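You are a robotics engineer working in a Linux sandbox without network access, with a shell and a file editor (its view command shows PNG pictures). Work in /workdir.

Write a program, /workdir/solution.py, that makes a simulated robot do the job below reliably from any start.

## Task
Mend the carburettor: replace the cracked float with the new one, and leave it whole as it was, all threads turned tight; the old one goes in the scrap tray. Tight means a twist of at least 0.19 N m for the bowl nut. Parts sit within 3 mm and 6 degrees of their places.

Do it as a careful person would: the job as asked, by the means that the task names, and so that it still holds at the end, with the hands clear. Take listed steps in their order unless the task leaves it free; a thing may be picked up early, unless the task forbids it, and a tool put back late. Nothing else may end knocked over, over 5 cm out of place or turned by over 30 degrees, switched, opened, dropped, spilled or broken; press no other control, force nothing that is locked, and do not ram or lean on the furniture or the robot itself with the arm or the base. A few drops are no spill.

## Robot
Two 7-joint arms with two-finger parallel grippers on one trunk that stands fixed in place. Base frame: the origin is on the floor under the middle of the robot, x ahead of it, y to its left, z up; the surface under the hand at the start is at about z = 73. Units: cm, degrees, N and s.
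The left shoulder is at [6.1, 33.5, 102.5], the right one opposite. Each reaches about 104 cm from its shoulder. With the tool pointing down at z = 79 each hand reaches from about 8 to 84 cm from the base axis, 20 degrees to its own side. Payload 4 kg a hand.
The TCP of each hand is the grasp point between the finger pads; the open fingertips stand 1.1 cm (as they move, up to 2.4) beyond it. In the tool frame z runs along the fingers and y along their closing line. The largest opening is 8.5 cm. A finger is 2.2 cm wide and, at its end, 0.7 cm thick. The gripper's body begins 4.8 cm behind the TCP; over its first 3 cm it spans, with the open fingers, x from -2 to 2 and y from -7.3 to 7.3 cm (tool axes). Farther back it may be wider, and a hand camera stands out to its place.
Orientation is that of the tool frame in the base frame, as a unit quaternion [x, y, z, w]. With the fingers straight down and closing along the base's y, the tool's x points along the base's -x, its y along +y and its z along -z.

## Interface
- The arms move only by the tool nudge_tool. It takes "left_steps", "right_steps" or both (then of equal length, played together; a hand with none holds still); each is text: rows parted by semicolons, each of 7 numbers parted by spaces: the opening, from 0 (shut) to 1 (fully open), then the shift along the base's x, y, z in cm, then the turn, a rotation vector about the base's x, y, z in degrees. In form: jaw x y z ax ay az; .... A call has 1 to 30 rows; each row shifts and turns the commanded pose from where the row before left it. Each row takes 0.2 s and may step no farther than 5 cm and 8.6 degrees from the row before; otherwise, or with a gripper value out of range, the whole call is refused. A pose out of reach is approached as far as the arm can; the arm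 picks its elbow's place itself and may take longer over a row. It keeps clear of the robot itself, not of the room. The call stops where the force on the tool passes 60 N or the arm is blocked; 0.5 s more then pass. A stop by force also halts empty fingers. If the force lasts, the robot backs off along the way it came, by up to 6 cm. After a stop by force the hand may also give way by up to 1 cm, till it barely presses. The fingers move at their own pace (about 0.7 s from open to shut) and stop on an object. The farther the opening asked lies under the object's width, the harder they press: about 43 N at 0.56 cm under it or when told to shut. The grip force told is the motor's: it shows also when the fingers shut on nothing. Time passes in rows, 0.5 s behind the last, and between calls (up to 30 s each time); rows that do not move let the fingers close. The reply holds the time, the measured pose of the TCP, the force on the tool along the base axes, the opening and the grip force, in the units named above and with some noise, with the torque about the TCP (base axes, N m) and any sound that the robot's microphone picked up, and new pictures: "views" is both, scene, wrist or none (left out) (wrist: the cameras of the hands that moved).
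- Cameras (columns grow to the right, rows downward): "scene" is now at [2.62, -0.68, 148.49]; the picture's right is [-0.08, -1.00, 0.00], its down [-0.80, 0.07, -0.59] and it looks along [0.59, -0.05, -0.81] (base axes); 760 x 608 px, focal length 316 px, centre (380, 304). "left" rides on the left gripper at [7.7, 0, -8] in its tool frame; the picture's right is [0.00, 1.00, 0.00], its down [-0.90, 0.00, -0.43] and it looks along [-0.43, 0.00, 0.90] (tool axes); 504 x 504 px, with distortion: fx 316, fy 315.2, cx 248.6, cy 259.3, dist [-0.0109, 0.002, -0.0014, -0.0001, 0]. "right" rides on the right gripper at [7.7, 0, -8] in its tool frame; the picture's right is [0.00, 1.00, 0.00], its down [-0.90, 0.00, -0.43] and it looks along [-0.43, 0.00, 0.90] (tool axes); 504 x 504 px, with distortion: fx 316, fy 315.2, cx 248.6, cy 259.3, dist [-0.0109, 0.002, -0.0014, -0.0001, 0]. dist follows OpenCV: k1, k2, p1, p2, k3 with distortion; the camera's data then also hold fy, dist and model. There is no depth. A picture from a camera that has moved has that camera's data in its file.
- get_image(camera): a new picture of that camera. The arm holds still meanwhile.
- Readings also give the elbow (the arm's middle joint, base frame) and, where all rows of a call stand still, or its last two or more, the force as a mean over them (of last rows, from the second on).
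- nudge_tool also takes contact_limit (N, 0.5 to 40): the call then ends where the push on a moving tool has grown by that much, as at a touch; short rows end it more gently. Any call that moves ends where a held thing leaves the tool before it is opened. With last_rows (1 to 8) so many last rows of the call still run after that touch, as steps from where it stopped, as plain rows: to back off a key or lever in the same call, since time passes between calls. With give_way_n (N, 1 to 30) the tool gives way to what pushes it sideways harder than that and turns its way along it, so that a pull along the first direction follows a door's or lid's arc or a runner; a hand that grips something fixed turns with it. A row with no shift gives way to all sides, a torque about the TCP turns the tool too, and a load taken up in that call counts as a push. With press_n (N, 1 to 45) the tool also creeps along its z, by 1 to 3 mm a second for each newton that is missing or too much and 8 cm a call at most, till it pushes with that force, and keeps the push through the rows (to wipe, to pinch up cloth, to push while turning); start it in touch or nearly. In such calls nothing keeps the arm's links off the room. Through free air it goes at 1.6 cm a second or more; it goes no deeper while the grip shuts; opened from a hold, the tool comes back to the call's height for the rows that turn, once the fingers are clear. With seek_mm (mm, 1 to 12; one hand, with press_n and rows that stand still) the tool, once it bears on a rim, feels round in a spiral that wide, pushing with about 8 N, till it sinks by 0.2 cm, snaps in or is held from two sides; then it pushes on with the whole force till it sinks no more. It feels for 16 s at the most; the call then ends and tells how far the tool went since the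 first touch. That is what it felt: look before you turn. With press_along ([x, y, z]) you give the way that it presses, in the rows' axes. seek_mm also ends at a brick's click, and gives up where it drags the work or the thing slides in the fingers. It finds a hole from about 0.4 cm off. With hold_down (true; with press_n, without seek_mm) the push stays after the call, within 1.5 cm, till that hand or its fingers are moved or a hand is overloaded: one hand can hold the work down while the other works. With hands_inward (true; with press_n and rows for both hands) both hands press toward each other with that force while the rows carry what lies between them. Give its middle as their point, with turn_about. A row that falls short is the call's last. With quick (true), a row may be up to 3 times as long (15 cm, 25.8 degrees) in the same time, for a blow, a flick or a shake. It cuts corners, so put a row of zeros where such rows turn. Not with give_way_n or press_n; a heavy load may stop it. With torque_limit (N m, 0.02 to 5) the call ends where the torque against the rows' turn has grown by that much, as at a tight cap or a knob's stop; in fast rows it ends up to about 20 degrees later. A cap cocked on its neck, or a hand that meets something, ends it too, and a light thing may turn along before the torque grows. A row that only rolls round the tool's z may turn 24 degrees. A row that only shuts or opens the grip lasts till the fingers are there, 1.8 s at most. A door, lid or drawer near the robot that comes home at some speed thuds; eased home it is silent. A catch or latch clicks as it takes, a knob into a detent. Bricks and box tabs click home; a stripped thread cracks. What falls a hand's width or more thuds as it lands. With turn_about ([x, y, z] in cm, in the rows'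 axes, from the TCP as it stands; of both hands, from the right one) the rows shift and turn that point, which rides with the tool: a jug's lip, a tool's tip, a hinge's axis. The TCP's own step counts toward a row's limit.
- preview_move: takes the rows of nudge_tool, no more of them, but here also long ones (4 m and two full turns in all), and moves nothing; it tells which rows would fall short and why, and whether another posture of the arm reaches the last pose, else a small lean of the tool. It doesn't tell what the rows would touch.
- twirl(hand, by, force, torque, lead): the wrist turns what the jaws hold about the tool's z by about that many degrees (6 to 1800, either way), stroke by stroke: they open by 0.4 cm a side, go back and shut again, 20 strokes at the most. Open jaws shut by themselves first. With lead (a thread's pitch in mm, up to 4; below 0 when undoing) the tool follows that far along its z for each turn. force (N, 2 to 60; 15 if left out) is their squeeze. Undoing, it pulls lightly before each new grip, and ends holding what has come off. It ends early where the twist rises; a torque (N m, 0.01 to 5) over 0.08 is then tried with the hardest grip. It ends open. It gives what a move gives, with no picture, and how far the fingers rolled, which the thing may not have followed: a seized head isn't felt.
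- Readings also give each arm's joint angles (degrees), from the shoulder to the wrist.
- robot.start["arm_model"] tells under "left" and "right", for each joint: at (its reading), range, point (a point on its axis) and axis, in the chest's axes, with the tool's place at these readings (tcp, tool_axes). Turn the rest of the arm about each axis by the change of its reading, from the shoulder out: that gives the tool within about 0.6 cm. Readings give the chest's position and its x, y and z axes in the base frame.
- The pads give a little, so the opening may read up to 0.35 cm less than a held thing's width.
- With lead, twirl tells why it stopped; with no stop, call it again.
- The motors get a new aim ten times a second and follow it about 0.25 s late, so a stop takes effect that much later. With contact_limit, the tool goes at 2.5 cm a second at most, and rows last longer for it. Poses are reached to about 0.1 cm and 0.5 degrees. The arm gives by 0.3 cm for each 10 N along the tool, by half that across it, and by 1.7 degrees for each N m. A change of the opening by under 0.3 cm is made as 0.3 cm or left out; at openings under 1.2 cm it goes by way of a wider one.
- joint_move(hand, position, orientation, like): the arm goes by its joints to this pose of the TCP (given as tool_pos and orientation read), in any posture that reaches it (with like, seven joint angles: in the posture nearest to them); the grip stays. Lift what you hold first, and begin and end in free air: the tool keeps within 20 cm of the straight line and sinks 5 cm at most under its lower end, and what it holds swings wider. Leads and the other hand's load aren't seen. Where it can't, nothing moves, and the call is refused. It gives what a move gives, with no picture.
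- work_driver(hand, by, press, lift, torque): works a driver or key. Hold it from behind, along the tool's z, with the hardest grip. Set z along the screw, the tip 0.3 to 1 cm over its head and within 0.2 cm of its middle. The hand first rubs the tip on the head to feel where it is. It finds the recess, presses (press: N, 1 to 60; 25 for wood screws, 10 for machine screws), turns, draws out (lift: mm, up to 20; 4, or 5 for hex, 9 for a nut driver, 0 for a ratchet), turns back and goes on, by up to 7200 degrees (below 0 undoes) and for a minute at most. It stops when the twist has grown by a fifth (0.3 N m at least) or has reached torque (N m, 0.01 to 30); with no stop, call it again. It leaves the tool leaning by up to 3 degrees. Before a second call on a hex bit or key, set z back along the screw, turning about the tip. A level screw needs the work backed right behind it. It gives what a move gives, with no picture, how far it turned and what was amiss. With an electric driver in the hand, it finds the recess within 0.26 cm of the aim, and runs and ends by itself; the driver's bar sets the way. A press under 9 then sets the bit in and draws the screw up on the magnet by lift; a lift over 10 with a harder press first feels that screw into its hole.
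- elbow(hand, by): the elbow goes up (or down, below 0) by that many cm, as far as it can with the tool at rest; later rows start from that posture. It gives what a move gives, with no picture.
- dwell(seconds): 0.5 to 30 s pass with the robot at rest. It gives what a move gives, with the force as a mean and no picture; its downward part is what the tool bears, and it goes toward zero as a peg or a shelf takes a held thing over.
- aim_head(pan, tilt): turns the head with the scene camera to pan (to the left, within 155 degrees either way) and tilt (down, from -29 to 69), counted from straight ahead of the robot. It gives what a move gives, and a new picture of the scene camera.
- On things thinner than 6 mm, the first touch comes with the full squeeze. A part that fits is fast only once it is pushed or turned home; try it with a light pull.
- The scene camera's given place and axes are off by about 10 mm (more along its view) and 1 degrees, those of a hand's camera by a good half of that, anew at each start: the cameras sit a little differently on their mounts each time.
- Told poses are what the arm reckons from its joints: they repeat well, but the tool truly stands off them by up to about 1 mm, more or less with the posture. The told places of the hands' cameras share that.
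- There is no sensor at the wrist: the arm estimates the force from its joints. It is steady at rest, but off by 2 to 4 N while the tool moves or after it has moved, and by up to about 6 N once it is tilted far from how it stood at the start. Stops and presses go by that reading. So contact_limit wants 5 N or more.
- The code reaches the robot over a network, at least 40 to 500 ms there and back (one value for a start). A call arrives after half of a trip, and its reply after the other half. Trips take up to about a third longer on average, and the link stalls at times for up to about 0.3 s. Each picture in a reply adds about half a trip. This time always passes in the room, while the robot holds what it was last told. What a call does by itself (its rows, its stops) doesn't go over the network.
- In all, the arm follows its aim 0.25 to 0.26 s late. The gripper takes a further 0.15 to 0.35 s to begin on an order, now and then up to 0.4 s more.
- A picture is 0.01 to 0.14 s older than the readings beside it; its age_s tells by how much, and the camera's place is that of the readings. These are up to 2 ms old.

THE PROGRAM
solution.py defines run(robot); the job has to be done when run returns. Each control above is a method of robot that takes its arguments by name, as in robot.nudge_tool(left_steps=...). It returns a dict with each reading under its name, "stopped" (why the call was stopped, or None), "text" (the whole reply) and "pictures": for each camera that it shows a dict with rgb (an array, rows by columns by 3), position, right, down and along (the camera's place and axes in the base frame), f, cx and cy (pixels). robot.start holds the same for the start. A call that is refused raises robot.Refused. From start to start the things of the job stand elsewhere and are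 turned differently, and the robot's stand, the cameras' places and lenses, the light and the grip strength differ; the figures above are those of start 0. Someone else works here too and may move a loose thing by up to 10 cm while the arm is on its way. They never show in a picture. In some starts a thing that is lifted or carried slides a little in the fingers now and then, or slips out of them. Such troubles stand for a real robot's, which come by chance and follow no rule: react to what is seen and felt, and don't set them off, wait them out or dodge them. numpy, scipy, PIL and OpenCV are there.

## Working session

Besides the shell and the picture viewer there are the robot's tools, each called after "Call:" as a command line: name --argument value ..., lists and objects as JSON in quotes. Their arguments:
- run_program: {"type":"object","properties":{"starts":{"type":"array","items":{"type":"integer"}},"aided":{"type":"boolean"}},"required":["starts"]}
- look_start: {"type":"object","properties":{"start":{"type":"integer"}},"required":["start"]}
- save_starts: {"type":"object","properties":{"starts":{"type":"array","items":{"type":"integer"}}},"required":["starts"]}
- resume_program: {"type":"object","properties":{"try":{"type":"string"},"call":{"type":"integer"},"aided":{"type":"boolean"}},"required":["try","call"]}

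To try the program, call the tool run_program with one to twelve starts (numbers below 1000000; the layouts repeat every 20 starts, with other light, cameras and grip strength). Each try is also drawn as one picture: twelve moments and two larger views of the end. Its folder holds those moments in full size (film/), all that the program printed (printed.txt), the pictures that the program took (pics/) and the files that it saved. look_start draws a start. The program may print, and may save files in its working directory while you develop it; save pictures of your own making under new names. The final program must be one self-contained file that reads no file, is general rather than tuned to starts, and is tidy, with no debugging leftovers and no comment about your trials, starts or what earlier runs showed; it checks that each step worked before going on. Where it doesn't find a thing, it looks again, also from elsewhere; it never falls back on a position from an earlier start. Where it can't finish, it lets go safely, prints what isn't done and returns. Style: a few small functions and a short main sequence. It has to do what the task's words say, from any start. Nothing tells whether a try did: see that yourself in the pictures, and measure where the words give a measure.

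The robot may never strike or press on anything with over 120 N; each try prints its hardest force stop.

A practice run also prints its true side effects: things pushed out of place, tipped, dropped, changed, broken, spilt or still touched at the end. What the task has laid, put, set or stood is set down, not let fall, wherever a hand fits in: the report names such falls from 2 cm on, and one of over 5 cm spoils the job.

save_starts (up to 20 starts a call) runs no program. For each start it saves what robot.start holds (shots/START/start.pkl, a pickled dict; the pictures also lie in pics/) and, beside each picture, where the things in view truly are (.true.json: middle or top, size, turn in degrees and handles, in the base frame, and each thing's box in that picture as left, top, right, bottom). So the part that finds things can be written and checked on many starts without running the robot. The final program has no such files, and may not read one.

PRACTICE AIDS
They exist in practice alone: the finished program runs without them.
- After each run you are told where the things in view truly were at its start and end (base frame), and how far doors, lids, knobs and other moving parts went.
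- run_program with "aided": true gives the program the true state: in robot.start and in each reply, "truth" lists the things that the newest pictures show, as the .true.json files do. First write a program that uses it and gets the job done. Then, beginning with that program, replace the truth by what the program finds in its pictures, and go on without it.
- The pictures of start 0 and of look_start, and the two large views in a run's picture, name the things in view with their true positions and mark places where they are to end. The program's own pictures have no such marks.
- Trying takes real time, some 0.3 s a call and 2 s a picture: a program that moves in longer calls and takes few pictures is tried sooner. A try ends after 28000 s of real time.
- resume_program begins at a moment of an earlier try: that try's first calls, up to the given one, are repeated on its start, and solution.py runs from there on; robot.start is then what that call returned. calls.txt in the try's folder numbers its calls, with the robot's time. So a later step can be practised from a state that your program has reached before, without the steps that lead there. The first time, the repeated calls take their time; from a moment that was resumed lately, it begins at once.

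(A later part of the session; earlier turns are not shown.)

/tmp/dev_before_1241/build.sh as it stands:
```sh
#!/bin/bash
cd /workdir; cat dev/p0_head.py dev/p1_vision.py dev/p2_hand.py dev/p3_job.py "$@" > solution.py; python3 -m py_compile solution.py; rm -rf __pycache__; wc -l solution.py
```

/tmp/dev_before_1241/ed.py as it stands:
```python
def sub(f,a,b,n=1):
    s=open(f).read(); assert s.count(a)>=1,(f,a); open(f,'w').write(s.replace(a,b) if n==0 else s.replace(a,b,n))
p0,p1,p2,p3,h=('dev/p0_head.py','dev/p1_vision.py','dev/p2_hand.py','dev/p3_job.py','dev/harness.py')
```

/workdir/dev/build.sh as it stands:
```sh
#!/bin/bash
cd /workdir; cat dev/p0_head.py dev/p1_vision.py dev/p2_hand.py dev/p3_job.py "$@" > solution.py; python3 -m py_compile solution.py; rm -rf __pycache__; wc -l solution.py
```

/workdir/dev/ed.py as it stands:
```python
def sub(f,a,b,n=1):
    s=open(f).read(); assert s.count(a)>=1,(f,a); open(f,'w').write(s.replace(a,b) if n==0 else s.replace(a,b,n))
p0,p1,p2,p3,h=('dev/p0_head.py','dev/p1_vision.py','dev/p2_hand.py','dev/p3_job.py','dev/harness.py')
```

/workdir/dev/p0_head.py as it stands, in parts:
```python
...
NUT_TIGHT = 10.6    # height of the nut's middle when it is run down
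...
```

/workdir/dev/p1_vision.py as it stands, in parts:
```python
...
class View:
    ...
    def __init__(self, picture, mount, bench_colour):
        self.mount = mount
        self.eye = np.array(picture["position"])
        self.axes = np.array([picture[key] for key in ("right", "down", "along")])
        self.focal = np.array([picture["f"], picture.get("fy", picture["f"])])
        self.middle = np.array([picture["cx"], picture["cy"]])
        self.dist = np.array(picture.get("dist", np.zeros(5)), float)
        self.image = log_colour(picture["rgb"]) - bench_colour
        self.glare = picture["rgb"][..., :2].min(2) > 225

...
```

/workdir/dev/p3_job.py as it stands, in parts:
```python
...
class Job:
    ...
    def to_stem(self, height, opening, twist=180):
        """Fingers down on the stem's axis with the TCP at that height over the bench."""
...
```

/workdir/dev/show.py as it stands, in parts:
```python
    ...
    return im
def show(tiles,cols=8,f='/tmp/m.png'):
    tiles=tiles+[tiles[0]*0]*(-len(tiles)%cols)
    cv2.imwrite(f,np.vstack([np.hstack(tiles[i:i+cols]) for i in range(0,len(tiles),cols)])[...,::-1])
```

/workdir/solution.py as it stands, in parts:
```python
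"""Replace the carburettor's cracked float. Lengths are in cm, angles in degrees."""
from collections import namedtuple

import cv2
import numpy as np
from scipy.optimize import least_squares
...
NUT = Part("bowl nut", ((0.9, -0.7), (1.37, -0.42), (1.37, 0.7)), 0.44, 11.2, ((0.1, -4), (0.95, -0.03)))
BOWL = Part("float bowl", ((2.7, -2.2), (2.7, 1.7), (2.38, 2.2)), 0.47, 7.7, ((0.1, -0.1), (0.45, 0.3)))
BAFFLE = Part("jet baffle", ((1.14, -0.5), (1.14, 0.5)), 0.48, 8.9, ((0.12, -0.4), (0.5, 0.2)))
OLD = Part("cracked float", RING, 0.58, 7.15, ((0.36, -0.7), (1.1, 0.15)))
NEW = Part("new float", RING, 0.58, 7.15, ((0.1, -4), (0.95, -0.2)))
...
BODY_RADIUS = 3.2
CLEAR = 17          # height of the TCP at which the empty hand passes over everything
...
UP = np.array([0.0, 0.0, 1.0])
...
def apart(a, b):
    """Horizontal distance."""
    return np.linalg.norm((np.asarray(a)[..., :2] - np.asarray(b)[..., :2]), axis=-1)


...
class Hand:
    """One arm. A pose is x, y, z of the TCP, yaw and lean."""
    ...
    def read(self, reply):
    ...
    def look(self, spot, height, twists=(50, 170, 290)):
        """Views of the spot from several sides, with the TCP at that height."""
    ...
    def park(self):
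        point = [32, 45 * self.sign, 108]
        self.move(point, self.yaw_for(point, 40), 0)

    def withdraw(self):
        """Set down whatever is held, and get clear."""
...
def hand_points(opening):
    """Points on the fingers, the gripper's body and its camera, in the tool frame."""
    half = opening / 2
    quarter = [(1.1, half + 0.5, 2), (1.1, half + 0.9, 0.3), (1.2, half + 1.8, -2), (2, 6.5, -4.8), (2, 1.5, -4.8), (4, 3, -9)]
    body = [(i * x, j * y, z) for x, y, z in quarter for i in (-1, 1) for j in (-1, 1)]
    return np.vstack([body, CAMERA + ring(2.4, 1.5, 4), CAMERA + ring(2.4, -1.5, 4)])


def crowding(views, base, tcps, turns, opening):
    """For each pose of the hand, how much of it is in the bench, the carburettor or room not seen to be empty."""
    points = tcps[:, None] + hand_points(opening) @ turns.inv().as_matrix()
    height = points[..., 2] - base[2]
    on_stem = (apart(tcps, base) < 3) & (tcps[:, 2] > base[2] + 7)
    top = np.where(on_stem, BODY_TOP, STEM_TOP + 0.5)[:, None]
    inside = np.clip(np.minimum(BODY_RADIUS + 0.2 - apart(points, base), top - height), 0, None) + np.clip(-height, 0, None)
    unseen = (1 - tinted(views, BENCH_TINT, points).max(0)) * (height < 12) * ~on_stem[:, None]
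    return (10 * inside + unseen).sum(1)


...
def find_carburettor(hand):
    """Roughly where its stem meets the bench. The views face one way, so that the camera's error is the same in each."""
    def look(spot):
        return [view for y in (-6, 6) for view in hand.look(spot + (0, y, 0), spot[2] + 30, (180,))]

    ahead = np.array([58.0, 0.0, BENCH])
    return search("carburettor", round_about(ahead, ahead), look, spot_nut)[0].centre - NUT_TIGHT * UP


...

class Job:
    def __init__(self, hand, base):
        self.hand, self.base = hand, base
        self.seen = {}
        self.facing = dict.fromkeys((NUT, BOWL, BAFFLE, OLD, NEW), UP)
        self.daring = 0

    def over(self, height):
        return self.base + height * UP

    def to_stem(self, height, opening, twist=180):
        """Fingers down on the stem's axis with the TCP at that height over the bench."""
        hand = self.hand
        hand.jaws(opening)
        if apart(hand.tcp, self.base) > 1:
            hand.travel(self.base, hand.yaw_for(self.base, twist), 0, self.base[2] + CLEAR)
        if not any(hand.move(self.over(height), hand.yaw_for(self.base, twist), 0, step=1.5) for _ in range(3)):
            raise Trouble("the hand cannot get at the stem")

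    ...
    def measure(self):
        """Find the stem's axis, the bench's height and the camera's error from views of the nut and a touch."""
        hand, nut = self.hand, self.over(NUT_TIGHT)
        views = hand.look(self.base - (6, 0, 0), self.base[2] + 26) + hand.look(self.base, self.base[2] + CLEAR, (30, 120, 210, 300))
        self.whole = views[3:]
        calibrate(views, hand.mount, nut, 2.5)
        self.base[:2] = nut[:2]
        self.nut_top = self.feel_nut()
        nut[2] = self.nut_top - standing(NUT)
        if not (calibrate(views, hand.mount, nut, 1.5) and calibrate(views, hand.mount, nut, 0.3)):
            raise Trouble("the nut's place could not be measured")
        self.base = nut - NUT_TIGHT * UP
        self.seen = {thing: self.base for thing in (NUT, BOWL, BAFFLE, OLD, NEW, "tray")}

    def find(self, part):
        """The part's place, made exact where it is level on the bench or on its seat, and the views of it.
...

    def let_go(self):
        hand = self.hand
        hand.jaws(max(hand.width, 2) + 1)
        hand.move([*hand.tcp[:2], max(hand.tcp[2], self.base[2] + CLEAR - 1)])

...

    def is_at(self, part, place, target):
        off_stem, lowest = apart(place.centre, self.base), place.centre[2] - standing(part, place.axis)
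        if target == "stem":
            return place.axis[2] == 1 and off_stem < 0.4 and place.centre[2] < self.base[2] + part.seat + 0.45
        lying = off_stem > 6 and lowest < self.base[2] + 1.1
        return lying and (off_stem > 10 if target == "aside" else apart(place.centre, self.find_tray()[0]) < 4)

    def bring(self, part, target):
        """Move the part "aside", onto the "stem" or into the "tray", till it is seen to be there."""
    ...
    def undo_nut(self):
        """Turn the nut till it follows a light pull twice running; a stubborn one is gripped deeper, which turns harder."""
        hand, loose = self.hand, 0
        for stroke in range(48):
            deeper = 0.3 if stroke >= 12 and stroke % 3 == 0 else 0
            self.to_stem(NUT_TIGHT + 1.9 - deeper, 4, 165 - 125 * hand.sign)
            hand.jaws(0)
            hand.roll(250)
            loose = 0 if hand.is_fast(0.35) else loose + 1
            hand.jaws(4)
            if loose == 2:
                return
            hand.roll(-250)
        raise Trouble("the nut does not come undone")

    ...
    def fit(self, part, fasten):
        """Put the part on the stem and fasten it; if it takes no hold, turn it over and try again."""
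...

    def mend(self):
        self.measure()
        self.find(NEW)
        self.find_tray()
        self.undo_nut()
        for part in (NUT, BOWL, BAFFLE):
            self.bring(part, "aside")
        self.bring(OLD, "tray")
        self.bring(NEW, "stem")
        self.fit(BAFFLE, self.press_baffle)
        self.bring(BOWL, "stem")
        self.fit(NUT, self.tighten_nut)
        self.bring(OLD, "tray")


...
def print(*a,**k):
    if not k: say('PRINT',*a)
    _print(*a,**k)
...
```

```bash
cd /workdir; cp -r dev /tmp/dev_046; python3 - <<'E'
exec(open('dev/ed.py').read())
s=open(p3).read()
s=s[:s.index('    def mend(self):')].rstrip()+'''


STEPS = {
    "measure the carburettor": Job.measure,
    "find the new float": lambda job: job.find(NEW),
    "find the scrap tray": Job.find_tray,
    "undo the nut": Job.undo_nut,
    "take off the nut": lambda job: job.bring(NUT, "aside"),
    "take off the bowl": lambda job: job.bring(BOWL, "aside"),
    "take off the baffle": lambda job: job.bring(BAFFLE, "aside"),
    "put the cracked float in the tray": lambda job: job.bring(OLD, "tray"),
    "put on the new float": lambda job: job.bring(NEW, "stem"),
    "press on the baffle": lambda job: job.fit(BAFFLE, job.press_baffle),
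    "put on the bowl": lambda job: job.bring(BOWL, "stem"),
    "tighten the nut": lambda job: job.fit(NUT, job.tighten_nut),
    "see that the cracked float is still in the tray": lambda job: job.bring(OLD, "tray"),
}


def begin(left, right):
    """Give the job to the hand on the carburettor's side and park the other."""
    right.park()
    base = find_carburettor(left)
    if base[1] >= -2:
        return Job(left, base)
    left.park()
    return Job(right, find_carburettor(right))


def run(robot):
    hands = Hand(robot, "left"), Hand(robot, "right")
    to_do = list(STEPS)
    try:
        job = begin(*hands)
        for name, step in STEPS.items():
            step(job)
            to_do.remove(name)
        print("The carburettor is mended.")
    except (Trouble, robot.Refused) as reason:
        print(f"Stopped, as {reason}. Not done: {', '.join(to_do)}.")
    for hand in hands:
        hand.withdraw()
'''
open(p3,'w').write(s)
sub(p0,'''"""Replace the carburettor's cracked float. Lengths are in cm, angles in degrees."""''',
'''"""Replace the carburettor's cracked float. Lengths are in cm, angles in degrees.

On the upright stem sit, from below, the float, a push-fit baffle, the bowl and its knurled nut. All are round, and are
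found by fitting their outlines to several views of the hand's camera. Each part is moved till it is seen in its place.
"""''')
sub(p3,'''class Job:
    def __init__(self, hand, base):
        self.hand, self.base = hand, base
        self.seen = {}
        self.facing = dict.fromkeys((NUT, BOWL, BAFFLE, OLD, NEW), UP)
        self.daring = 0
''','''class Job:
    """One hand's work on the carburettor whose stem meets the bench at base."""

    def __init__(self, hand, base):
        self.hand, self.base = hand, base
        self.seen = {}          # where each thing was last
        self.facing = dict.fromkeys((NUT, BOWL, BAFFLE, OLD, NEW), UP)
        self.whole = []         # views of the carburettor before it is opened
        self.nut_top = None     # height of the tight nut's top
        self.daring = 0         # grows with each failed attempt, so that the next one differs
''')
sub(p3,'''        views = hand.look(self.base - (6, 0, 0), self.base[2] + 26) + hand.look(self.base, self.base[2] + CLEAR, (30, 120, 210, 300))
        self.whole = views[3:]
''','''        high = hand.look(self.base - (6, 0, 0), self.base[2] + 26)
        self.whole = hand.look(self.base, self.base[2] + CLEAR, (30, 120, 210, 300))
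        views = high + self.whole
''')
sub(p3,'''    quarter = [(1.1, half + 0.5, 2), (1.1, half + 0.9, 0.3), (1.2, half + 1.8, -2), (2, 6.5, -4.8), (2, 1.5, -4.8), (4, 3, -9)]
''','''    finger = [(1.1, half + 0.5, 2), (1.1, half + 0.9, 0.3), (1.2, half + 1.8, -2)]
    quarter = finger + [(2, 6.5, -4.8), (2, 1.5, -4.8), (4, 3, -9)]
''')
sub(p3,'''    inside = np.clip(np.minimum(BODY_RADIUS + 0.2 - apart(points, base), top - height), 0, None) + np.clip(-height, 0, None)
''','''    in_body = np.minimum(BODY_RADIUS + 0.2 - apart(points, base), top - height)
    inside = np.maximum(in_body, 0) + np.maximum(-height, 0)
''')
sub(p3,'''    def let_go(self):
        hand''','''    def let_go(self):
        """Open a little and rise clear."""
        hand''')
sub(p3,'''    def is_at(self, part, place, target):
''','''    def is_at(self, part, place, target):
        """Whether the part sits upright on its seat, or lies aside or in the tray."""
''')
sub(p3,'''        """Turn the nut till it follows a light pull twice running; a stubborn one is gripped deeper, which turns harder."""''',
'''        """Turn the nut till it follows a light pull twice running. A stubborn one gets a deeper, stronger grip."""''')
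E
dev/build.sh; awk 'length>120{print FILENAME": "FNR": "length}' solution.py; python3 -m pyflakes solution.py 2>&1 | head; grep -n "print(\|open(\|pickle\|truth" solution.py; for n in $(grep -oE "^[A-Z_]+ =" solution.py | tr -d ' ='); do c=$(grep -cw $n solution.py); [ $c -lt 2 ] && echo unused $n; done; cp solution.py /tmp/final_v1.py
```

```text
791 solution.py
solution.py: 483: 121
python3.13: No module named pyflakes
658:            print(f"{part.name}: {reason}")
747:            print(f"{part.name}: it takes no hold this way up")
787:        print("The carburettor is mended.")
789:        print(f"Stopped, as {reason}. Not done: {', '.join(to_do)}.")
```

```bash
cd /workdir; sed -n 483p solution.py; python3 - <<'E'
exec(open('dev/ed.py').read())
sub(p3,'''    """Roughly where its stem meets the bench. The views face one way, so that the camera's error is the same in each."""''',
'''    """Roughly where its stem meets the bench. The views face one way, so that they share the camera's error."""''')
E
dev/build.sh; awk 'length>120{print FILENAME": "FNR": "length}' solution.py; cp solution.py /tmp/final_v1.py
```

```text
    """Roughly where its stem meets the bench. The views face one way, so that the camera's error is the same in each."""
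791 solution.py
```

Call:
run_program --starts '[1012,1113,1214,1315,1416,1517,1618,1719,1807,1910]'

```text
start 1012: the program ran to its end; ended at 1101 s after 457 calls; force stops 0; side effects: none; picture: runs/047_start1012/film.png
truly, at the start (base frame, cm): new float middle [59.0, -15.8, 74.0], turned 1.0 degrees; float bowl middle [54.2, -5.0, 80.7], turned -90.0 degrees; bowl nut middle [54.2, -5.0, 83.6], turned -90.0 degrees; scrap tray top [44.7, -15.4, 73.4], turned -66.0 degrees; variator boss middle [51.7, -26.0, 74.9], turned -90.0 degrees; plate slide middle [57.2, -25.8, 73.8], turned -90.0 degrees; scrap tray middle [44.7, -15.4, 74.2], turned -66.0 degrees; flange nut middle [52.9, 21.0, 74.8], turned -90.0 degrees; plate slide middle [61.7, -25.8, 73.8], turned -90.0 degrees; stem seal middle [52.9, 25.5, 74.8], turned -90.0 degrees; outer valve spring middle [58.6, 25.0, 75.9], turned -90.0 degrees; plate slide middle [66.2, -25.8, 73.8], turned -90.0 degrees; spring seat middle [52.9, 30.3, 75.2], turned -90.0 degrees; inner valve spring middle [58.6, 30.3, 75.9], turned -90.0 degrees; rocker carrier middle [64.5, 23.2, 75.1], turned -90.0 degrees; roller weight middle [51.7, -50.0, 74.7], turned -90.0 degrees
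truly, at the end (base frame, cm): new float middle [54.3, -4.9, 80.1], turned 14.0 degrees; float bowl middle [54.3, -5.0, 80.7], turned -121.0 degrees; bowl nut middle [54.2, -5.0, 83.6], turned -122.0 degrees; cracked float middle [44.7, -15.4, 74.4], turned -65.0 degrees; scrap tray top [44.7, -15.4, 73.4], turned -66.0 degrees; roller weight middle [51.7, -50.0, 74.7], turned -90.0 degrees; spring seat middle [52.9, 52.7, 75.2], turned -90.0 degrees; roller weight middle [51.7, -54.5, 74.7], turned -90.0 degrees; roller weight middle [51.7, -59.0, 74.7], turned -90.0 degrees; lapped cylinder head middle [59.0, 41.6, 80.6], turned -90.0 degrees; spring seat middle [52.9, 30.3, 75.2], turned -90.0 degrees; roller weight middle [56.7, -50.0, 74.7], turned -90.0 degrees; roller holder middle [54.2, -54.5, 73.5], turned -90.0 degrees; inner valve spring middle [58.6, 52.7, 75.9], turned -90.0 degrees; roller weight middle [56.7, -54.5, 74.7], turned -90.0 degrees; variator boss middle [51.7, -26.0, 74.9], turned -90.0 degrees
The carburettor is mended.

start 1113: the program ran to its end; ended at 1272 s after 529 calls; force stops 0; side effects: none; picture: runs/047_start1113/film.png
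truly, at the start (base frame, cm): new float middle [35.6, -10.4, 74.0], turned -114.0 degrees; float bowl middle [54.2, -10.0, 80.7], turned -90.0 degrees; bowl nut middle [54.2, -10.0, 83.6], turned -90.0 degrees; scrap tray top [66.2, 2.0, 73.4], turned -90.0 degrees; flange nut middle [52.9, 16.0, 74.8], turned -90.0 degrees; stem seal middle [52.9, 20.5, 74.8], turned -90.0 degrees; outer valve spring middle [58.6, 20.0, 75.9], turned -90.0 degrees; spring seat middle [52.9, 25.3, 75.2], turned -90.0 degrees; inner valve spring middle [58.6, 25.3, 75.9], turned -90.0 degrees; rocker carrier middle [64.5, 18.2, 75.1], turned -90.0 degrees; spring retainer middle [64.7, 25.7, 74.8], turned -90.0 degrees; variator boss middle [51.7, -31.0, 74.9], turned -90.0 degrees; scrap tray middle [66.2, 2.0, 74.2], turned -90.0 degrees; lapped cylinder head middle [59.0, 36.6, 80.6], turned -90.0 degrees; plate slide middle [57.2, -30.8, 73.8], turned -90.0 degrees; parts board middle [58.9, 36.5, 74.2], turned -90.0 degrees
truly, at the end (base frame, cm): new float middle [54.2, -9.9, 80.1], turned -126.0 degrees; float bowl middle [54.1, -9.9, 80.7], turned -90.0 degrees; bowl nut middle [54.2, -10.0, 83.6], turned -153.0 degrees; cracked float middle [66.1, 2.2, 74.4], turned -35.0 degrees; scrap tray top [66.2, 2.0, 73.4], turned -90.0 degrees; spring seat middle [52.9, 47.7, 75.2], turned -90.0 degrees; roller weight middle [51.7, -55.0, 74.7], turned -90.0 degrees; variator boss middle [51.7, -31.0, 74.9], turned -90.0 degrees; roller weight middle [51.7, -59.5, 74.7], turned -90.0 degrees; inner valve spring middle [58.6, 47.7, 75.9], turned -90.0 degrees; lapped cylinder head middle [59.0, 36.6, 80.6], turned -90.0 degrees; roller weight middle [56.7, -55.0, 74.7],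 turned -90.0 degrees; roller weight middle [51.7, -64.0, 74.7], turned -90.0 degrees; roller holder middle [54.2, -59.5, 73.5], turned -90.0 degrees; spring seat middle [52.9, 25.3, 75.2], turned -90.0 degrees; roller weight middle [56.7, -59.5, 74.7], turned -90.0 degrees
jet baffle: it is no longer there
The carburettor is mended.

start 1214: the program ran to its end; ended at 1189 s after 449 calls; force stops 0; side effects: none; picture: runs/047_start1214/film.png
truly, at the start (base frame, cm): new float middle [54.8, -6.3, 74.0], turned 131.0 degrees; float bowl middle [59.2, 5.0, 80.7], turned -90.0 degrees; bowl nut middle [59.2, 5.0, 83.6], turned -90.0 degrees; scrap tray top [71.2, 17.0, 73.4], turned -90.0 degrees; variator boss middle [56.7, -16.0, 74.9], turned -90.0 degrees; plate slide middle [62.2, -15.8, 73.8], turned -90.0 degrees; plate slide middle [66.7, -15.8, 73.8], turned -90.0 degrees; roller weight middle [56.7, -40.0, 74.7], turned -90.0 degrees; roller weight middle [61.7, -40.0, 74.7], turned -90.0 degrees; plate slide middle [71.2, -15.8, 73.8], turned -90.0 degrees; roller weight middle [56.7, -44.5, 74.7], turned -90.0 degrees; roller weight middle [61.7, -44.5, 74.7], turned -90.0 degrees; roller holder middle [59.2, -44.5, 73.5], turned -90.0 degrees; flange nut middle [57.9, 31.0, 74.8], turned -90.0 degrees; roller weight middle [56.7, -49.0, 74.7], turned -90.0 degrees; stem seal middle [57.9, 35.5, 74.8], turned -90.0 degrees
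truly, at the end (base frame, cm): float bowl middle [59.2, 5.0, 80.7], turned -60.0 degrees; bowl nut middle [59.2, 5.0, 83.6], turned -130.0 degrees; cracked float middle [71.2, 16.9, 74.4], turned -146.0 degrees; scrap tray top [71.2, 17.0, 73.4], turned -90.0 degrees; roller weight middle [56.7, -44.5, 74.7], turned -90.0 degrees; roller weight middle [56.7, -49.0, 74.7], turned -90.0 degrees; roller weight middle [56.7, -40.0, 74.7], turned -90.0 degrees; spring seat middle [57.9, 40.3, 75.2], turned -90.0 degrees; stem seal middle [57.9, 35.5, 74.8], turned -90.0 degrees; roller holder middle [59.2, -44.5, 73.5], turned -90.0 degrees; flange nut middle [57.9, 31.0, 74.8], turned -90.0 degrees; roller weight middle [61.7, -44.5, 74.7], turned -90.0 degrees; roller weight middle [61.7, -49.0, 74.7], turned -90.0 degrees; roller weight middle [61.7, -40.0, 74.7], turned -90.0 degrees; lapped cylinder head middle [64.0, 51.6, 80.6], turned -90.0 degrees
The carburettor is mended.

start 1315: the program ran to its end; ended at 1290 s after 491 calls; force stops 0; side effects: none; picture: runs/047_start1315/film.png
truly, at the start (base frame, cm): new float middle [45.1, -15.6, 74.0], turned -77.0 degrees; float bowl middle [54.2, 0.0, 80.7], turned -90.0 degrees; bowl nut middle [54.2, 0.0, 83.6], turned -90.0 degrees; scrap tray top [66.2, 12.0, 73.4], turned -90.0 degrees; variator boss middle [51.7, -21.0, 74.9], turned -90.0 degrees; flange nut middle [52.9, 26.0, 74.8], turned -90.0 degrees; stem seal middle [52.9, 30.5, 74.8], turned -90.0 degrees; outer valve spring middle [58.6, 30.0, 75.9], turned -90.0 degrees; plate slide middle [57.2, -20.8, 73.8], turned -90.0 degrees; spring seat middle [52.9, 35.3, 75.2], turned -90.0 degrees; inner valve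 spring middle [58.6, 35.3, 75.9], turned -90.0 degrees; plate slide middle [61.7, -20.8, 73.8], turned -90.0 degrees; rocker carrier middle [64.5, 28.2, 75.1], turned -90.0 degrees; roller weight middle [51.7, -45.0, 74.7], turned -90.0 degrees; plate slide middle [66.2, -20.8, 73.8], turned -90.0 degrees; roller weight middle [56.7, -45.0, 74.7], turned -90.0 degrees
truly, at the end (base frame, cm): float bowl middle [54.2, 0.0, 80.7], turned 177.0 degrees; bowl nut middle [54.2, 0.0, 83.6], turned 40.0 degrees; cracked float middle [66.1, 12.0, 74.4], turned -134.0 degrees; scrap tray top [66.2, 12.0, 73.4], turned -90.0 degrees; roller weight middle [51.7, -45.0, 74.7], turned -90.0 degrees; roller weight middle [51.7, -49.5, 74.7], turned -90.0 degrees; roller weight middle [51.7, -54.0, 74.7], turned -90.0 degrees; spring seat middle [52.9, 35.3, 75.2], turned -90.0 degrees; spring seat middle [52.9, 57.7, 75.2], turned -90.0 degrees; lapped cylinder head middle [59.0, 46.6, 80.6], turned -90.0 degrees; roller holder middle [54.2, -49.5, 73.5], turned -90.0 degrees; roller weight middle [56.7, -45.0, 74.7], turned -90.0 degrees; roller weight middle [56.7, -49.5, 74.7], turned -90.0 degrees; roller weight middle [56.7, -54.0, 74.7], turned -90.0 degrees; inner valve spring middle [58.6, 35.3, 75.9], turned -90.0 degrees; inner valve spring middle [58.6, 57.7, 75.9], turned -90.0 degrees
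jet baffle: it slipped out of the fingers
The carburettor is mended.

start 1416: the program ran to its end; ended at 1189 s after 450 calls; force stops 0; side effects: none; picture: runs/047_start1416/film.png
truly, at the start (base frame, cm): new float middle [72.6, 6.6, 74.0], turned -139.0 degrees; float bowl middle [59.2, 10.0, 80.7], turned -90.0 degrees; bowl nut middle [59.2, 10.0, 83.6], turned -90.0 degrees; scrap tray top [71.2, 22.0, 73.4], turned -90.0 degrees; variator boss middle [56.7, -11.0, 74.9], turned -90.0 degrees; plate slide middle [62.2, -10.9, 73.8], turned -90.0 degrees; plate slide middle [66.7, -10.9, 73.8], turned -90.0 degrees; plate slide middle [71.2, -10.9, 73.8], turned -90.0 degrees; flange nut middle [57.9, 36.0, 74.8], turned -90.0 degrees; roller weight middle [56.7, -35.0, 74.7], turned -90.0 degrees; stem seal middle [57.9, 40.5, 74.8], turned -90.0 degrees; roller weight middle [61.7, -35.0, 74.7], turned -90.0 degrees
truly, at the end (base frame, cm): float bowl middle [59.2, 9.9, 80.7], turned -90.0 degrees; bowl nut middle [59.2, 10.0, 83.6], turned -112.0 degrees; cracked float middle [71.2, 22.0, 74.4], turned -66.0 degrees; scrap tray top [71.2, 22.0, 73.4], turned -90.0 degrees; roller weight middle [56.7, -44.0, 74.7], turned -90.0 degrees; spring seat middle [57.9, 45.3, 75.2], turned -90.0 degrees; roller weight middle [56.7, -39.5, 74.7], turned -90.0 degrees; roller weight middle [56.7, -35.0, 74.7], turned -90.0 degrees; flange nut middle [57.9, 36.0, 74.8], turned -90.0 degrees; roller holder middle [59.2, -39.5, 73.5], turned -90.0 degrees; roller weight middle [61.7, -44.0, 74.7], turned -90.0 degrees; inner valve spring middle [63.6, 45.3, 75.9], turned -90.0 degrees; roller weight middle [61.7, -39.5,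 74.7], turned -90.0 degrees
The carburettor is mended.

start 1517: the program ran to its end; ended at 1374 s after 498 calls; force stops 0; side effects: none; picture: runs/047_start1517/film.png
truly, at the start (base frame, cm): new float middle [40.6, -9.1, 74.0], turned -100.0 degrees; float bowl middle [59.2, 0.0, 80.7], turned -90.0 degrees; bowl nut middle [59.2, 0.0, 83.6], turned -90.0 degrees; scrap tray top [71.2, 12.0, 73.4], turned -90.0 degrees; variator boss middle [56.7, -21.0, 74.9], turned -90.0 degrees; flange nut middle [57.9, 26.0, 74.8], turned -90.0 degrees; plate slide middle [62.2, -20.9, 73.8], turned -90.0 degrees; stem seal middle [57.9, 30.5, 74.8], turned -90.0 degrees; outer valve spring middle [63.6, 30.0, 75.9], turned -90.0 degrees; plate slide middle [66.7, -20.9, 73.8], turned -90.0 degrees; spring seat middle [57.9, 35.3, 75.2], turned -90.0 degrees; inner valve spring middle [63.6, 35.3, 75.9], turned -90.0 degrees; rocker carrier middle [69.5, 28.2, 75.1], turned -90.0 degrees; plate slide middle [71.2, -20.9, 73.8], turned -90.0 degrees; scrap tray middle [71.2, 12.0, 74.2], turned -90.0 degrees; spring retainer middle [69.7, 35.7, 74.8], turned -90.0 degrees
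truly, at the end (base frame, cm): float bowl middle [59.3, 0.0, 80.7], turned -99.0 degrees; bowl nut middle [59.2, 0.0, 83.6], turned -119.0 degrees; cracked float middle [71.2, 12.0, 74.4], turned -135.0 degrees; scrap tray top [71.2, 12.0, 73.4], turned -90.0 degrees; roller weight middle [56.7, -45.0, 74.7], turned -90.0 degrees; roller weight middle [56.7, -49.5, 74.7], turned -90.0 degrees; roller weight middle [56.7, -54.0, 74.7], turned -90.0 degrees; spring seat middle [57.9, 35.3, 75.2], turned -90.0 degrees; spring seat middle [57.9, 57.7, 75.2], turned -90.0 degrees; roller holder middle [59.2, -49.5, 73.5], turned -90.0 degrees; stem seal middle [57.9, 30.5, 74.8], turned -90.0 degrees; lapped cylinder head middle [64.1, 46.6, 80.6], turned -90.0 degrees; roller weight middle [61.7, -45.0, 74.7], turned -90.0 degrees; roller weight middle [61.7, -49.5, 74.7], turned -90.0 degrees
jet baffle: the fingers did not close on it
The carburettor is mended.

start 1618: the program ran to its end; ended at 1211 s after 495 calls; force stops 0; side effects: none; picture: runs/047_start1618/film.png
truly, at the start (base frame, cm): new float middle [73.5, -13.8, 74.0], turned -145.0 degrees; float bowl middle [59.2, -10.0, 80.7], turned -90.0 degrees; bowl nut middle [59.2, -10.0, 83.6], turned -90.0 degrees; scrap tray top [71.2, 2.0, 73.4], turned -90.0 degrees; flange nut middle [57.9, 16.0, 74.8], turned -90.0 degrees; stem seal middle [57.9, 20.5, 74.8], turned -90.0 degrees; variator boss middle [56.7, -31.0, 74.9], turned -90.0 degrees; spring seat middle [57.9, 25.3, 75.2], turned -90.0 degrees; outer valve spring middle [63.6, 20.0, 75.9], turned -90.0 degrees; inner valve spring middle [63.6, 25.3, 75.9], turned -90.0 degrees; plate slide middle [62.2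, -30.8, 73.8], turned -90.0 degrees; rocker carrier middle [69.5, 18.2, 75.1], turned -90.0 degrees; plate slide middle [66.7, -30.8, 73.8], turned -90.0 degrees; spring retainer middle [69.7, 25.7, 74.8], turned -90.0 degrees; lapped cylinder head middle [64.0, 36.6, 80.6], turned -90.0 degrees; roller weight middle [56.7, -55.0, 74.7], turned -90.0 degrees
truly, at the end (base frame, cm): new float middle [59.2, -10.0, 80.1], turned 103.0 degrees; float bowl middle [59.2, -10.0, 80.7], turned 7.0 degrees; bowl nut middle [59.2, -10.0, 83.6], turned -127.0 degrees; cracked float middle [70.9, 2.3, 74.4], turned 62.0 degrees; scrap tray top [71.2, 2.0, 73.4], turned -90.0 degrees; spring seat middle [57.9, 47.7, 75.2], turned -90.0 degrees; roller weight middle [56.7, -55.0, 74.7], turned -90.0 degrees; variator boss middle [56.7, -31.0, 74.9], turned -90.0 degrees; roller weight middle [56.7, -59.5, 74.7], turned -90.0 degrees
float bowl: it slipped out of the fingers
The carburettor is mended.

start 1719: the program ran to its end; ended at 1150 s after 462 calls; force stops 0; side effects: none; picture: runs/047_start1719/film.png
truly, at the start (base frame, cm): new float middle [48.4, -2.6, 74.0], turned 18.0 degrees; float bowl middle [59.2, 5.0, 80.7], turned -90.0 degrees; bowl nut middle [59.2, 5.0, 83.6], turned -90.0 degrees; scrap tray top [66.0, -5.7, 73.4], turned -80.0 degrees; variator boss middle [56.7, -16.0, 74.9], turned -90.0 degrees; flange nut middle [57.9, 31.0, 74.8], turned -90.0 degrees; stem seal middle [57.9, 35.5, 74.8], turned -90.0 degrees; plate slide middle [62.2, -15.8, 73.8], turned -90.0 degrees; outer valve spring middle [63.6, 35.0, 75.9], turned -90.0 degrees; spring seat middle [57.9, 40.3, 75.2], turned -90.0 degrees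; plate slide middle [66.7, -15.8, 73.8], turned -90.0 degrees; inner valve spring middle [63.6, 40.3, 75.9], turned -90.0 degrees; scrap tray middle [66.0, -5.7, 74.2], turned -80.0 degrees; rocker carrier middle [69.5, 33.2, 75.1], turned -90.0 degrees
truly, at the end (base frame, cm): float bowl middle [59.2, 4.9, 80.7], turned -90.0 degrees; bowl nut middle [59.2, 5.0, 83.6], turned -170.0 degrees; cracked float middle [65.9, -5.9, 74.4], turned -84.0 degrees; scrap tray top [66.0, -5.7, 73.4], turned -80.0 degrees; roller weight middle [56.7, -44.5, 74.7], turned -90.0 degrees; roller weight middle [56.7, -49.0, 74.7], turned -90.0 degrees; roller weight middle [56.7, -40.0, 74.7], turned -90.0 degrees; spring seat middle [57.9, 40.3, 75.2], turned -90.0 degrees; stem seal middle [57.9, 35.5, 74.8], turned -90.0 degrees; roller holder middle [59.2, -44.5, 73.5], turned -90.0 degrees; flange nut middle [57.9, 31.0, 74.8], turned -90.0 degrees; roller weight middle [61.7, -44.5, 74.7], turned -90.0 degrees; roller weight middle [61.7, -49.0, 74.7], turned -90.0 degrees
The carburettor is mended.

start 1807: the program ran to its end; ended at 1326 s after 502 calls; force stops 0; side effects: none; picture: runs/047_start1807/film.png
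truly, at the start (base frame, cm): new float middle [42.9, -4.8, 74.0], turned -89.0 degrees; float bowl middle [59.2, -5.0, 80.7], turned -90.0 degrees; bowl nut middle [59.2, -5.0, 83.6], turned -90.0 degrees; scrap tray top [64.5, -14.8, 73.4], turned -150.0 degrees; variator boss middle [56.7, -26.0, 74.9], turned -90.0 degrees; flange nut middle [57.9, 21.0, 74.8], turned -90.0 degrees; stem seal middle [57.9, 25.5, 74.8], turned -90.0 degrees; spring seat middle [57.9, 30.3, 75.2], turned -90.0 degrees; outer valve spring middle [63.6, 25.0, 75.9], turned -90.0 degrees; plate slide middle [62.2, -25.8, 73.8], turned -90.0 degrees; inner valve spring middle [63.6, 30.3, 75.9], turned -90.0 degrees; plate slide middle [66.7, -25.8, 73.8], turned -90.0 degrees; roller weight middle [56.7, -50.0, 74.7], turned -90.0 degrees; rocker carrier middle [69.5, 23.2, 75.1], turned -90.0 degrees; scrap tray middle [64.5, -14.8, 74.2], turned -150.0 degrees; roller weight middle [61.7, -50.0, 74.7], turned -90.0 degrees
truly, at the end (base frame, cm): new float middle [59.2, -4.9, 80.1], turned -99.0 degrees; float bowl middle [59.3, -4.9, 80.7], turned -58.0 degrees; bowl nut middle [59.2, -5.0, 83.6], turned -176.0 degrees; cracked float middle [64.5, -14.8, 74.4], turned -90.0 degrees; scrap tray top [64.5, -14.8, 73.4], turned -150.0 degrees; roller weight middle [56.7, -50.0, 74.7], turned -90.0 degrees; spring seat middle [57.9, 52.7, 75.2], turned -90.0 degrees; roller weight middle [56.7, -54.5, 74.7], turned -90.0 degrees; roller weight middle [56.7, -59.0, 74.7], turned -90.0 degrees; spring seat middle [57.9, 30.3, 75.2], turned -90.0 degrees; lapped cylinder head middle [64.0, 41.6, 80.6], turned -90.0 degrees
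The carburettor is mended.

start 1910: the program ran to its end; ended at 1227 s after 478 calls; force stops 0; side effects: none; picture: runs/047_start1910/film.png
truly, at the start (base frame, cm): new float middle [78.0, 2.6, 74.0], turned 159.0 degrees; float bowl middle [64.2, 5.0, 80.7], turned -90.0 degrees; bowl nut middle [64.2, 5.0, 83.6], turned -90.0 degrees; scrap tray top [76.2, 17.0, 73.4], turned -90.0 degrees; variator boss middle [61.7, -16.0, 74.9], turned -90.0 degrees; flange nut middle [62.9, 31.0, 74.8], turned -90.0 degrees; stem seal middle [62.9, 35.5, 74.8], turned -90.0 degrees; spring seat middle [62.9, 40.3, 75.2], turned -90.0 degrees; outer valve spring middle [68.6, 35.0, 75.9], turned -90.0 degrees; plate slide middle [67.2, -15.9, 73.8], turned -90.0 degrees; inner valve spring middle [68.6, 40.3, 75.9], turned -90.0 degrees; plate slide middle [71.7, -15.9, 73.8], turned -90.0 degrees; rocker carrier middle [74.5, 33.2, 75.1], turned -90.0 degrees; spring retainer middle [74.7, 40.7, 74.8], turned -90.0 degrees; lapped cylinder head middle [69.1, 51.6, 80.6], turned -90.0 degrees; plate slide middle [76.2, -15.9, 73.8], turned -90.0 degrees
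truly, at the end (base frame, cm): float bowl middle [64.3, 5.1, 80.7], turned -119.0 degrees; bowl nut middle [64.2, 5.0, 83.6], turned -113.0 degrees; cracked float middle [76.2, 17.0, 74.4], turned -109.0 degrees; scrap tray top [76.2, 17.0, 73.4], turned -90.0 degrees; roller weight middle [61.7, -44.5, 74.7], turned -90.0 degrees; roller weight middle [61.7, -49.0, 74.7], turned -90.0 degrees; roller weight middle [61.7, -40.0, 74.7], turned -90.0 degrees
The carburettor is mended.
```

```bash
cd /workdir; cmp solution.py /tmp/final_v1.py && cmp solution.py runs/047_start1315/solution.py && echo "solution.py is the tried version"; cp solution.py dev/final_v1.py; for d in runs/047_*; do echo "$d $(tail -1 $d/calls.txt) twirls $(grep -c twirl $d/calls.txt)"; done
```

```text
solution.py is the tried version
runs/047_start1012 457 1100.7 s nudge_tool twirls 4
runs/047_start1113 529 1271.7 s nudge_tool twirls 4
runs/047_start1214 449 1189.3 s nudge_tool twirls 4
runs/047_start1315 491 1289.9 s nudge_tool twirls 4
runs/047_start1416 450 1189.2 s nudge_tool twirls 4
runs/047_start1517 498 1373.4 s nudge_tool twirls 4
runs/047_start1618 495 1210.8 s nudge_tool twirls 4
runs/047_start1719 462 1149.6 s nudge_tool twirls 4
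runs/047_start1807 502 1326.0 s nudge_tool twirls 4
runs/047_start1910 478 1226.9 s nudge_tool twirls 4
```

View /workdir/runs/047_start1315/film.png

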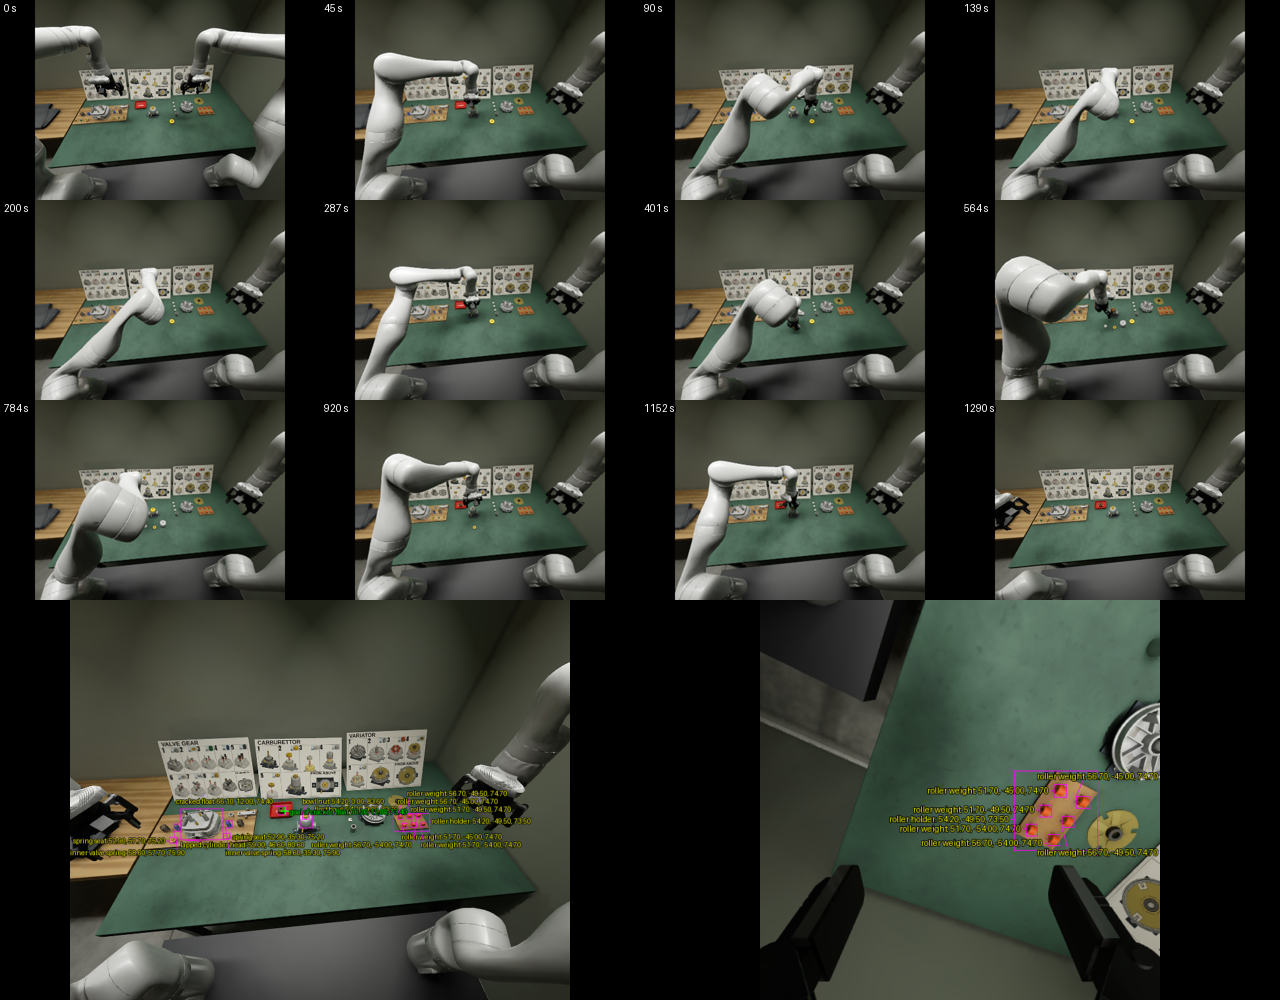

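```bash
cd /workdir; cat > /tmp/inner.py <<'E'
import json,glob,sys,cv2,numpy as np
B={0:(59.2,-5),1:(59.2,5),2:(59.2,-10),3:(59.2,-5),4:(54.2,-10),5:(59.2,5),6:(59.2,-5),7:(59.2,-5),8:(54.2,5),9:(59.2,-5),10:(64.2,5),11:(64.2,5),12:(54.2,-5),13:(54.2,-10),14:(59.2,5),15:(54.2,0),16:(59.2,10),17:(59.2,0),18:(59.2,-10),19:(59.2,5)}
rows=[[],[],[]]
def crop(f,p,r):
    c=json.load(open(f[:-3]+'json')); d=np.array(p)-c['position']; x,y,z=(d@np.array(c[k]) for k in('right','down','along'))
    if z<3: return None
    u,v=c['cx']+c['f']*x/z,c['cy']+c['f']*y/z; s=c['f']*r/z
    im=cv2.imread(f)
    if not(s<u<im.shape[1]-s and s*.6<v<im.shape[0]-s): return None
    k=65/s; return cv2.warpAffine(im,np.array([[k,0,65-k*u],[0,k,65-k*v]]),(130,130),flags=cv2.INTER_CUBIC)
for d in sorted(glob.glob(f'runs/{sys.argv[1]}_*')):
    n=int(d.split('start')[1]); x,y=B[n%20]; F=sorted((f for f in glob.glob(d+'/pics/*.png') if 'scene' not in f),key=lambda f:int(f.split('/')[-1].split('_')[0]))
    got=None
    for f in F[::-1]:
        c=crop(f,(x,y,81.2),4)
        if c is None: continue
        m=c[30:100,30:100].astype(float)+6; yellow=(np.log(m[...,0]/m[...,1])<-.35)&(m[...,2]>m[...,1])
        if yellow.mean()>.42: got=c; break
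    last=next(c for c in (crop(f,(x,y,81.5),5) for f in F[::-1][3:]) if c is not None)
    for r,c in zip(rows,(got,last,cv2.resize(cv2.imread(F[-2])[130:430,100:400],(130,130)))):
        c=np.zeros((130,130,3),'uint8') if c is None else ((c/255.)**.75*255).astype('uint8'); cv2.putText(c,str(n),(2,12),0,.4,(255,0,255),1); r.append(c)
cv2.imwrite('/tmp/m.png',np.vstack([np.hstack(r) for r in rows]))
E
python3 /tmp/inner.py 047
```

```text
(no output)
```

View /tmp/m.png

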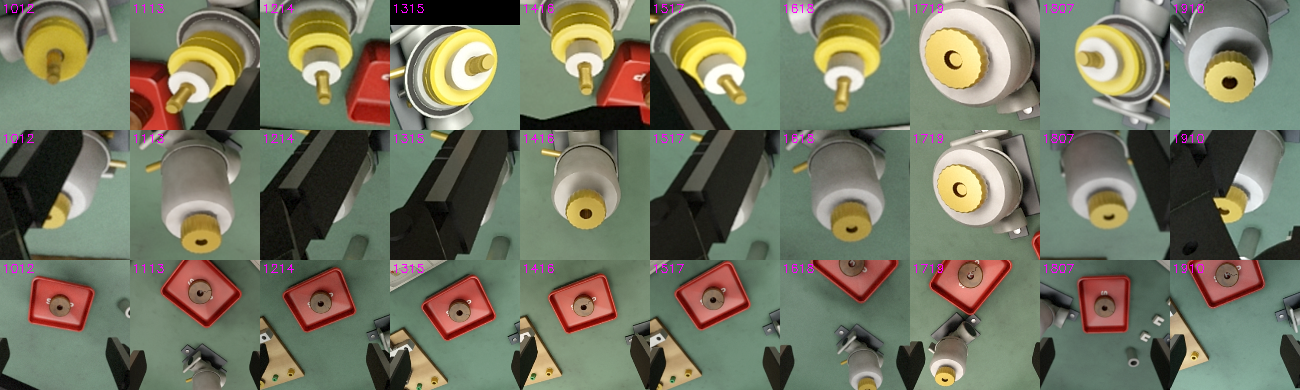

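```bash
cd /workdir; sed -n '1,/^for d in/p' /tmp/inner.py | sed '$d' > /tmp/inner2.py; cat >> /tmp/inner2.py <<'E'
rows=[]
for n in (1012,1719,1910):
    d=f'runs/047_start{n}'; x,y=B[n%20]; F=sorted((f for f in glob.glob(d+'/pics/*.png') if 'scene' not in f),key=lambda f:int(f.split('/')[-1].split('_')[0]))
    r=[]
    for f in F[-24:-14]:
        c=crop(f,(x,y,81.2),4); c=np.zeros((130,130,3),'uint8') if c is None else ((c/255.)**.75*255).astype('uint8'); cv2.putText(c,f'{n} '+f.split('/')[-1][:3],(2,12),0,.4,(255,0,255),1); r.append(c)
    rows.append(np.hstack(r))
cv2.imwrite('/tmp/m.png',np.vstack(rows))
E
python3 /tmp/inner2.py
cat > dev/x.py <<'E'


def run(robot):
    r=robot.aim_head(pan=0,tilt=50); nut=next(t for t in r['truth'] if t['name']=='bowl nut'); c=np.array(nut['centre'])
    hand=Hand(robot,'left' if c[1]>-2 else 'right'); job=Job(hand,c-NUT_TIGHT*UP)
    def yaw():
        r=robot.get_image(camera=hand.side); return next(t['yaw'] for t in r['truth'] if t['name']=='bowl nut')
    job.to_stem(NUT_TIGHT+2.2,4,165); out=[yaw()]
    for torque in (0.2,0.25):
        job.to_stem(NUT_TIGHT+2.2,4,165); hand.read(robot.twirl(hand=hand.side,by=90,force=30,lead=1,torque=torque)); out+=[(torque,hand.stopped[:110],yaw())]
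    print(out); job.let_go()
E
dev/build.sh dev/x.py
```

```text
802 solution.py
```

View /tmp/m.png

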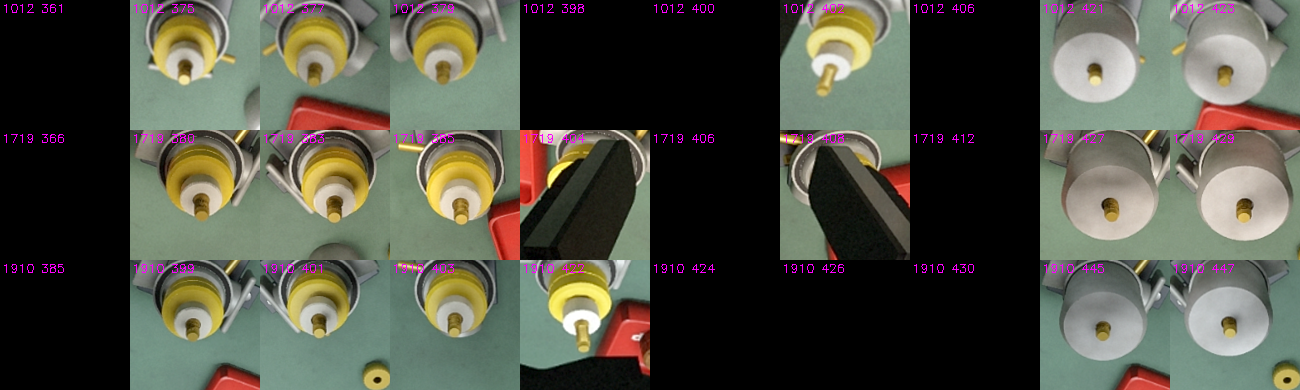

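Call:
resume_program --try "047_start1315" --call 491 --aided true

```text
start 1315: the program ran to its end; ended at 1333 s after 13 calls; force stops 0; side effects: none; picture: runs/048_start1315/film.png
truly, at the start (base frame, cm): new float middle [45.1, -15.6, 74.0], turned -77.0 degrees; float bowl middle [54.2, 0.0, 80.7], turned -90.0 degrees; bowl nut middle [54.2, 0.0, 83.6], turned -90.0 degrees; scrap tray top [66.2, 12.0, 73.4], turned -90.0 degrees; variator boss middle [51.7, -21.0, 74.9], turned -90.0 degrees; flange nut middle [52.9, 26.0, 74.8], turned -90.0 degrees; stem seal middle [52.9, 30.5, 74.8], turned -90.0 degrees; outer valve spring middle [58.6, 30.0, 75.9], turned -90.0 degrees; plate slide middle [57.2, -20.8, 73.8], turned -90.0 degrees; spring seat middle [52.9, 35.3, 75.2], turned -90.0 degrees; inner valve spring middle [58.6, 35.3, 75.9], turned -90.0 degrees; plate slide middle [61.7, -20.8, 73.8], turned -90.0 degrees; rocker carrier middle [64.5, 28.2, 75.1], turned -90.0 degrees; roller weight middle [51.7, -45.0, 74.7], turned -90.0 degrees; plate slide middle [66.2, -20.8, 73.8], turned -90.0 degrees; roller weight middle [56.7, -45.0, 74.7], turned -90.0 degrees
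truly, at the end (base frame, cm): float bowl middle [54.2, 0.0, 80.7], turned 177.0 degrees; bowl nut middle [54.2, 0.0, 83.6], turned 40.0 degrees; cracked float middle [66.1, 12.0, 74.4], turned -134.0 degrees; scrap tray top [66.2, 12.0, 73.4], turned -90.0 degrees; scrap tray middle [66.2, 12.0, 74.2], turned -90.0 degrees; variator boss middle [51.7, -21.0, 74.9], turned -90.0 degrees; plate slide middle [57.2, -20.8, 73.8], turned -90.0 degrees; plate slide middle [61.7, -20.8, 73.8], turned -90.0 degrees; flange nut middle [52.9, 26.0, 74.8], turned -90.0 degrees; leaflet middle [83.8, 1.5, 86.3], turned -93.0 degrees; outer valve spring middle [58.6, 30.0, 75.9], turned -90.0 degrees; rocker carrier middle [64.5, 28.2, 75.1], turned -90.0 degrees; inner valve spring middle [58.6, 35.3, 75.9], turned -90.0 degrees; spring seat middle [52.9, 35.3, 75.2], turned -90.0 degrees; roller weight middle [51.7, -45.0, 74.7], turned -90.0 degrees; roller weight middle [51.7, -49.5, 74.7], turned -90.0 degrees
[40.0, (0.2, 'the twist at the wrist rose to the torque asked for', 40.0), (0.25, 'the twist at the wrist rose to the torque asked for', 40.0)]
```

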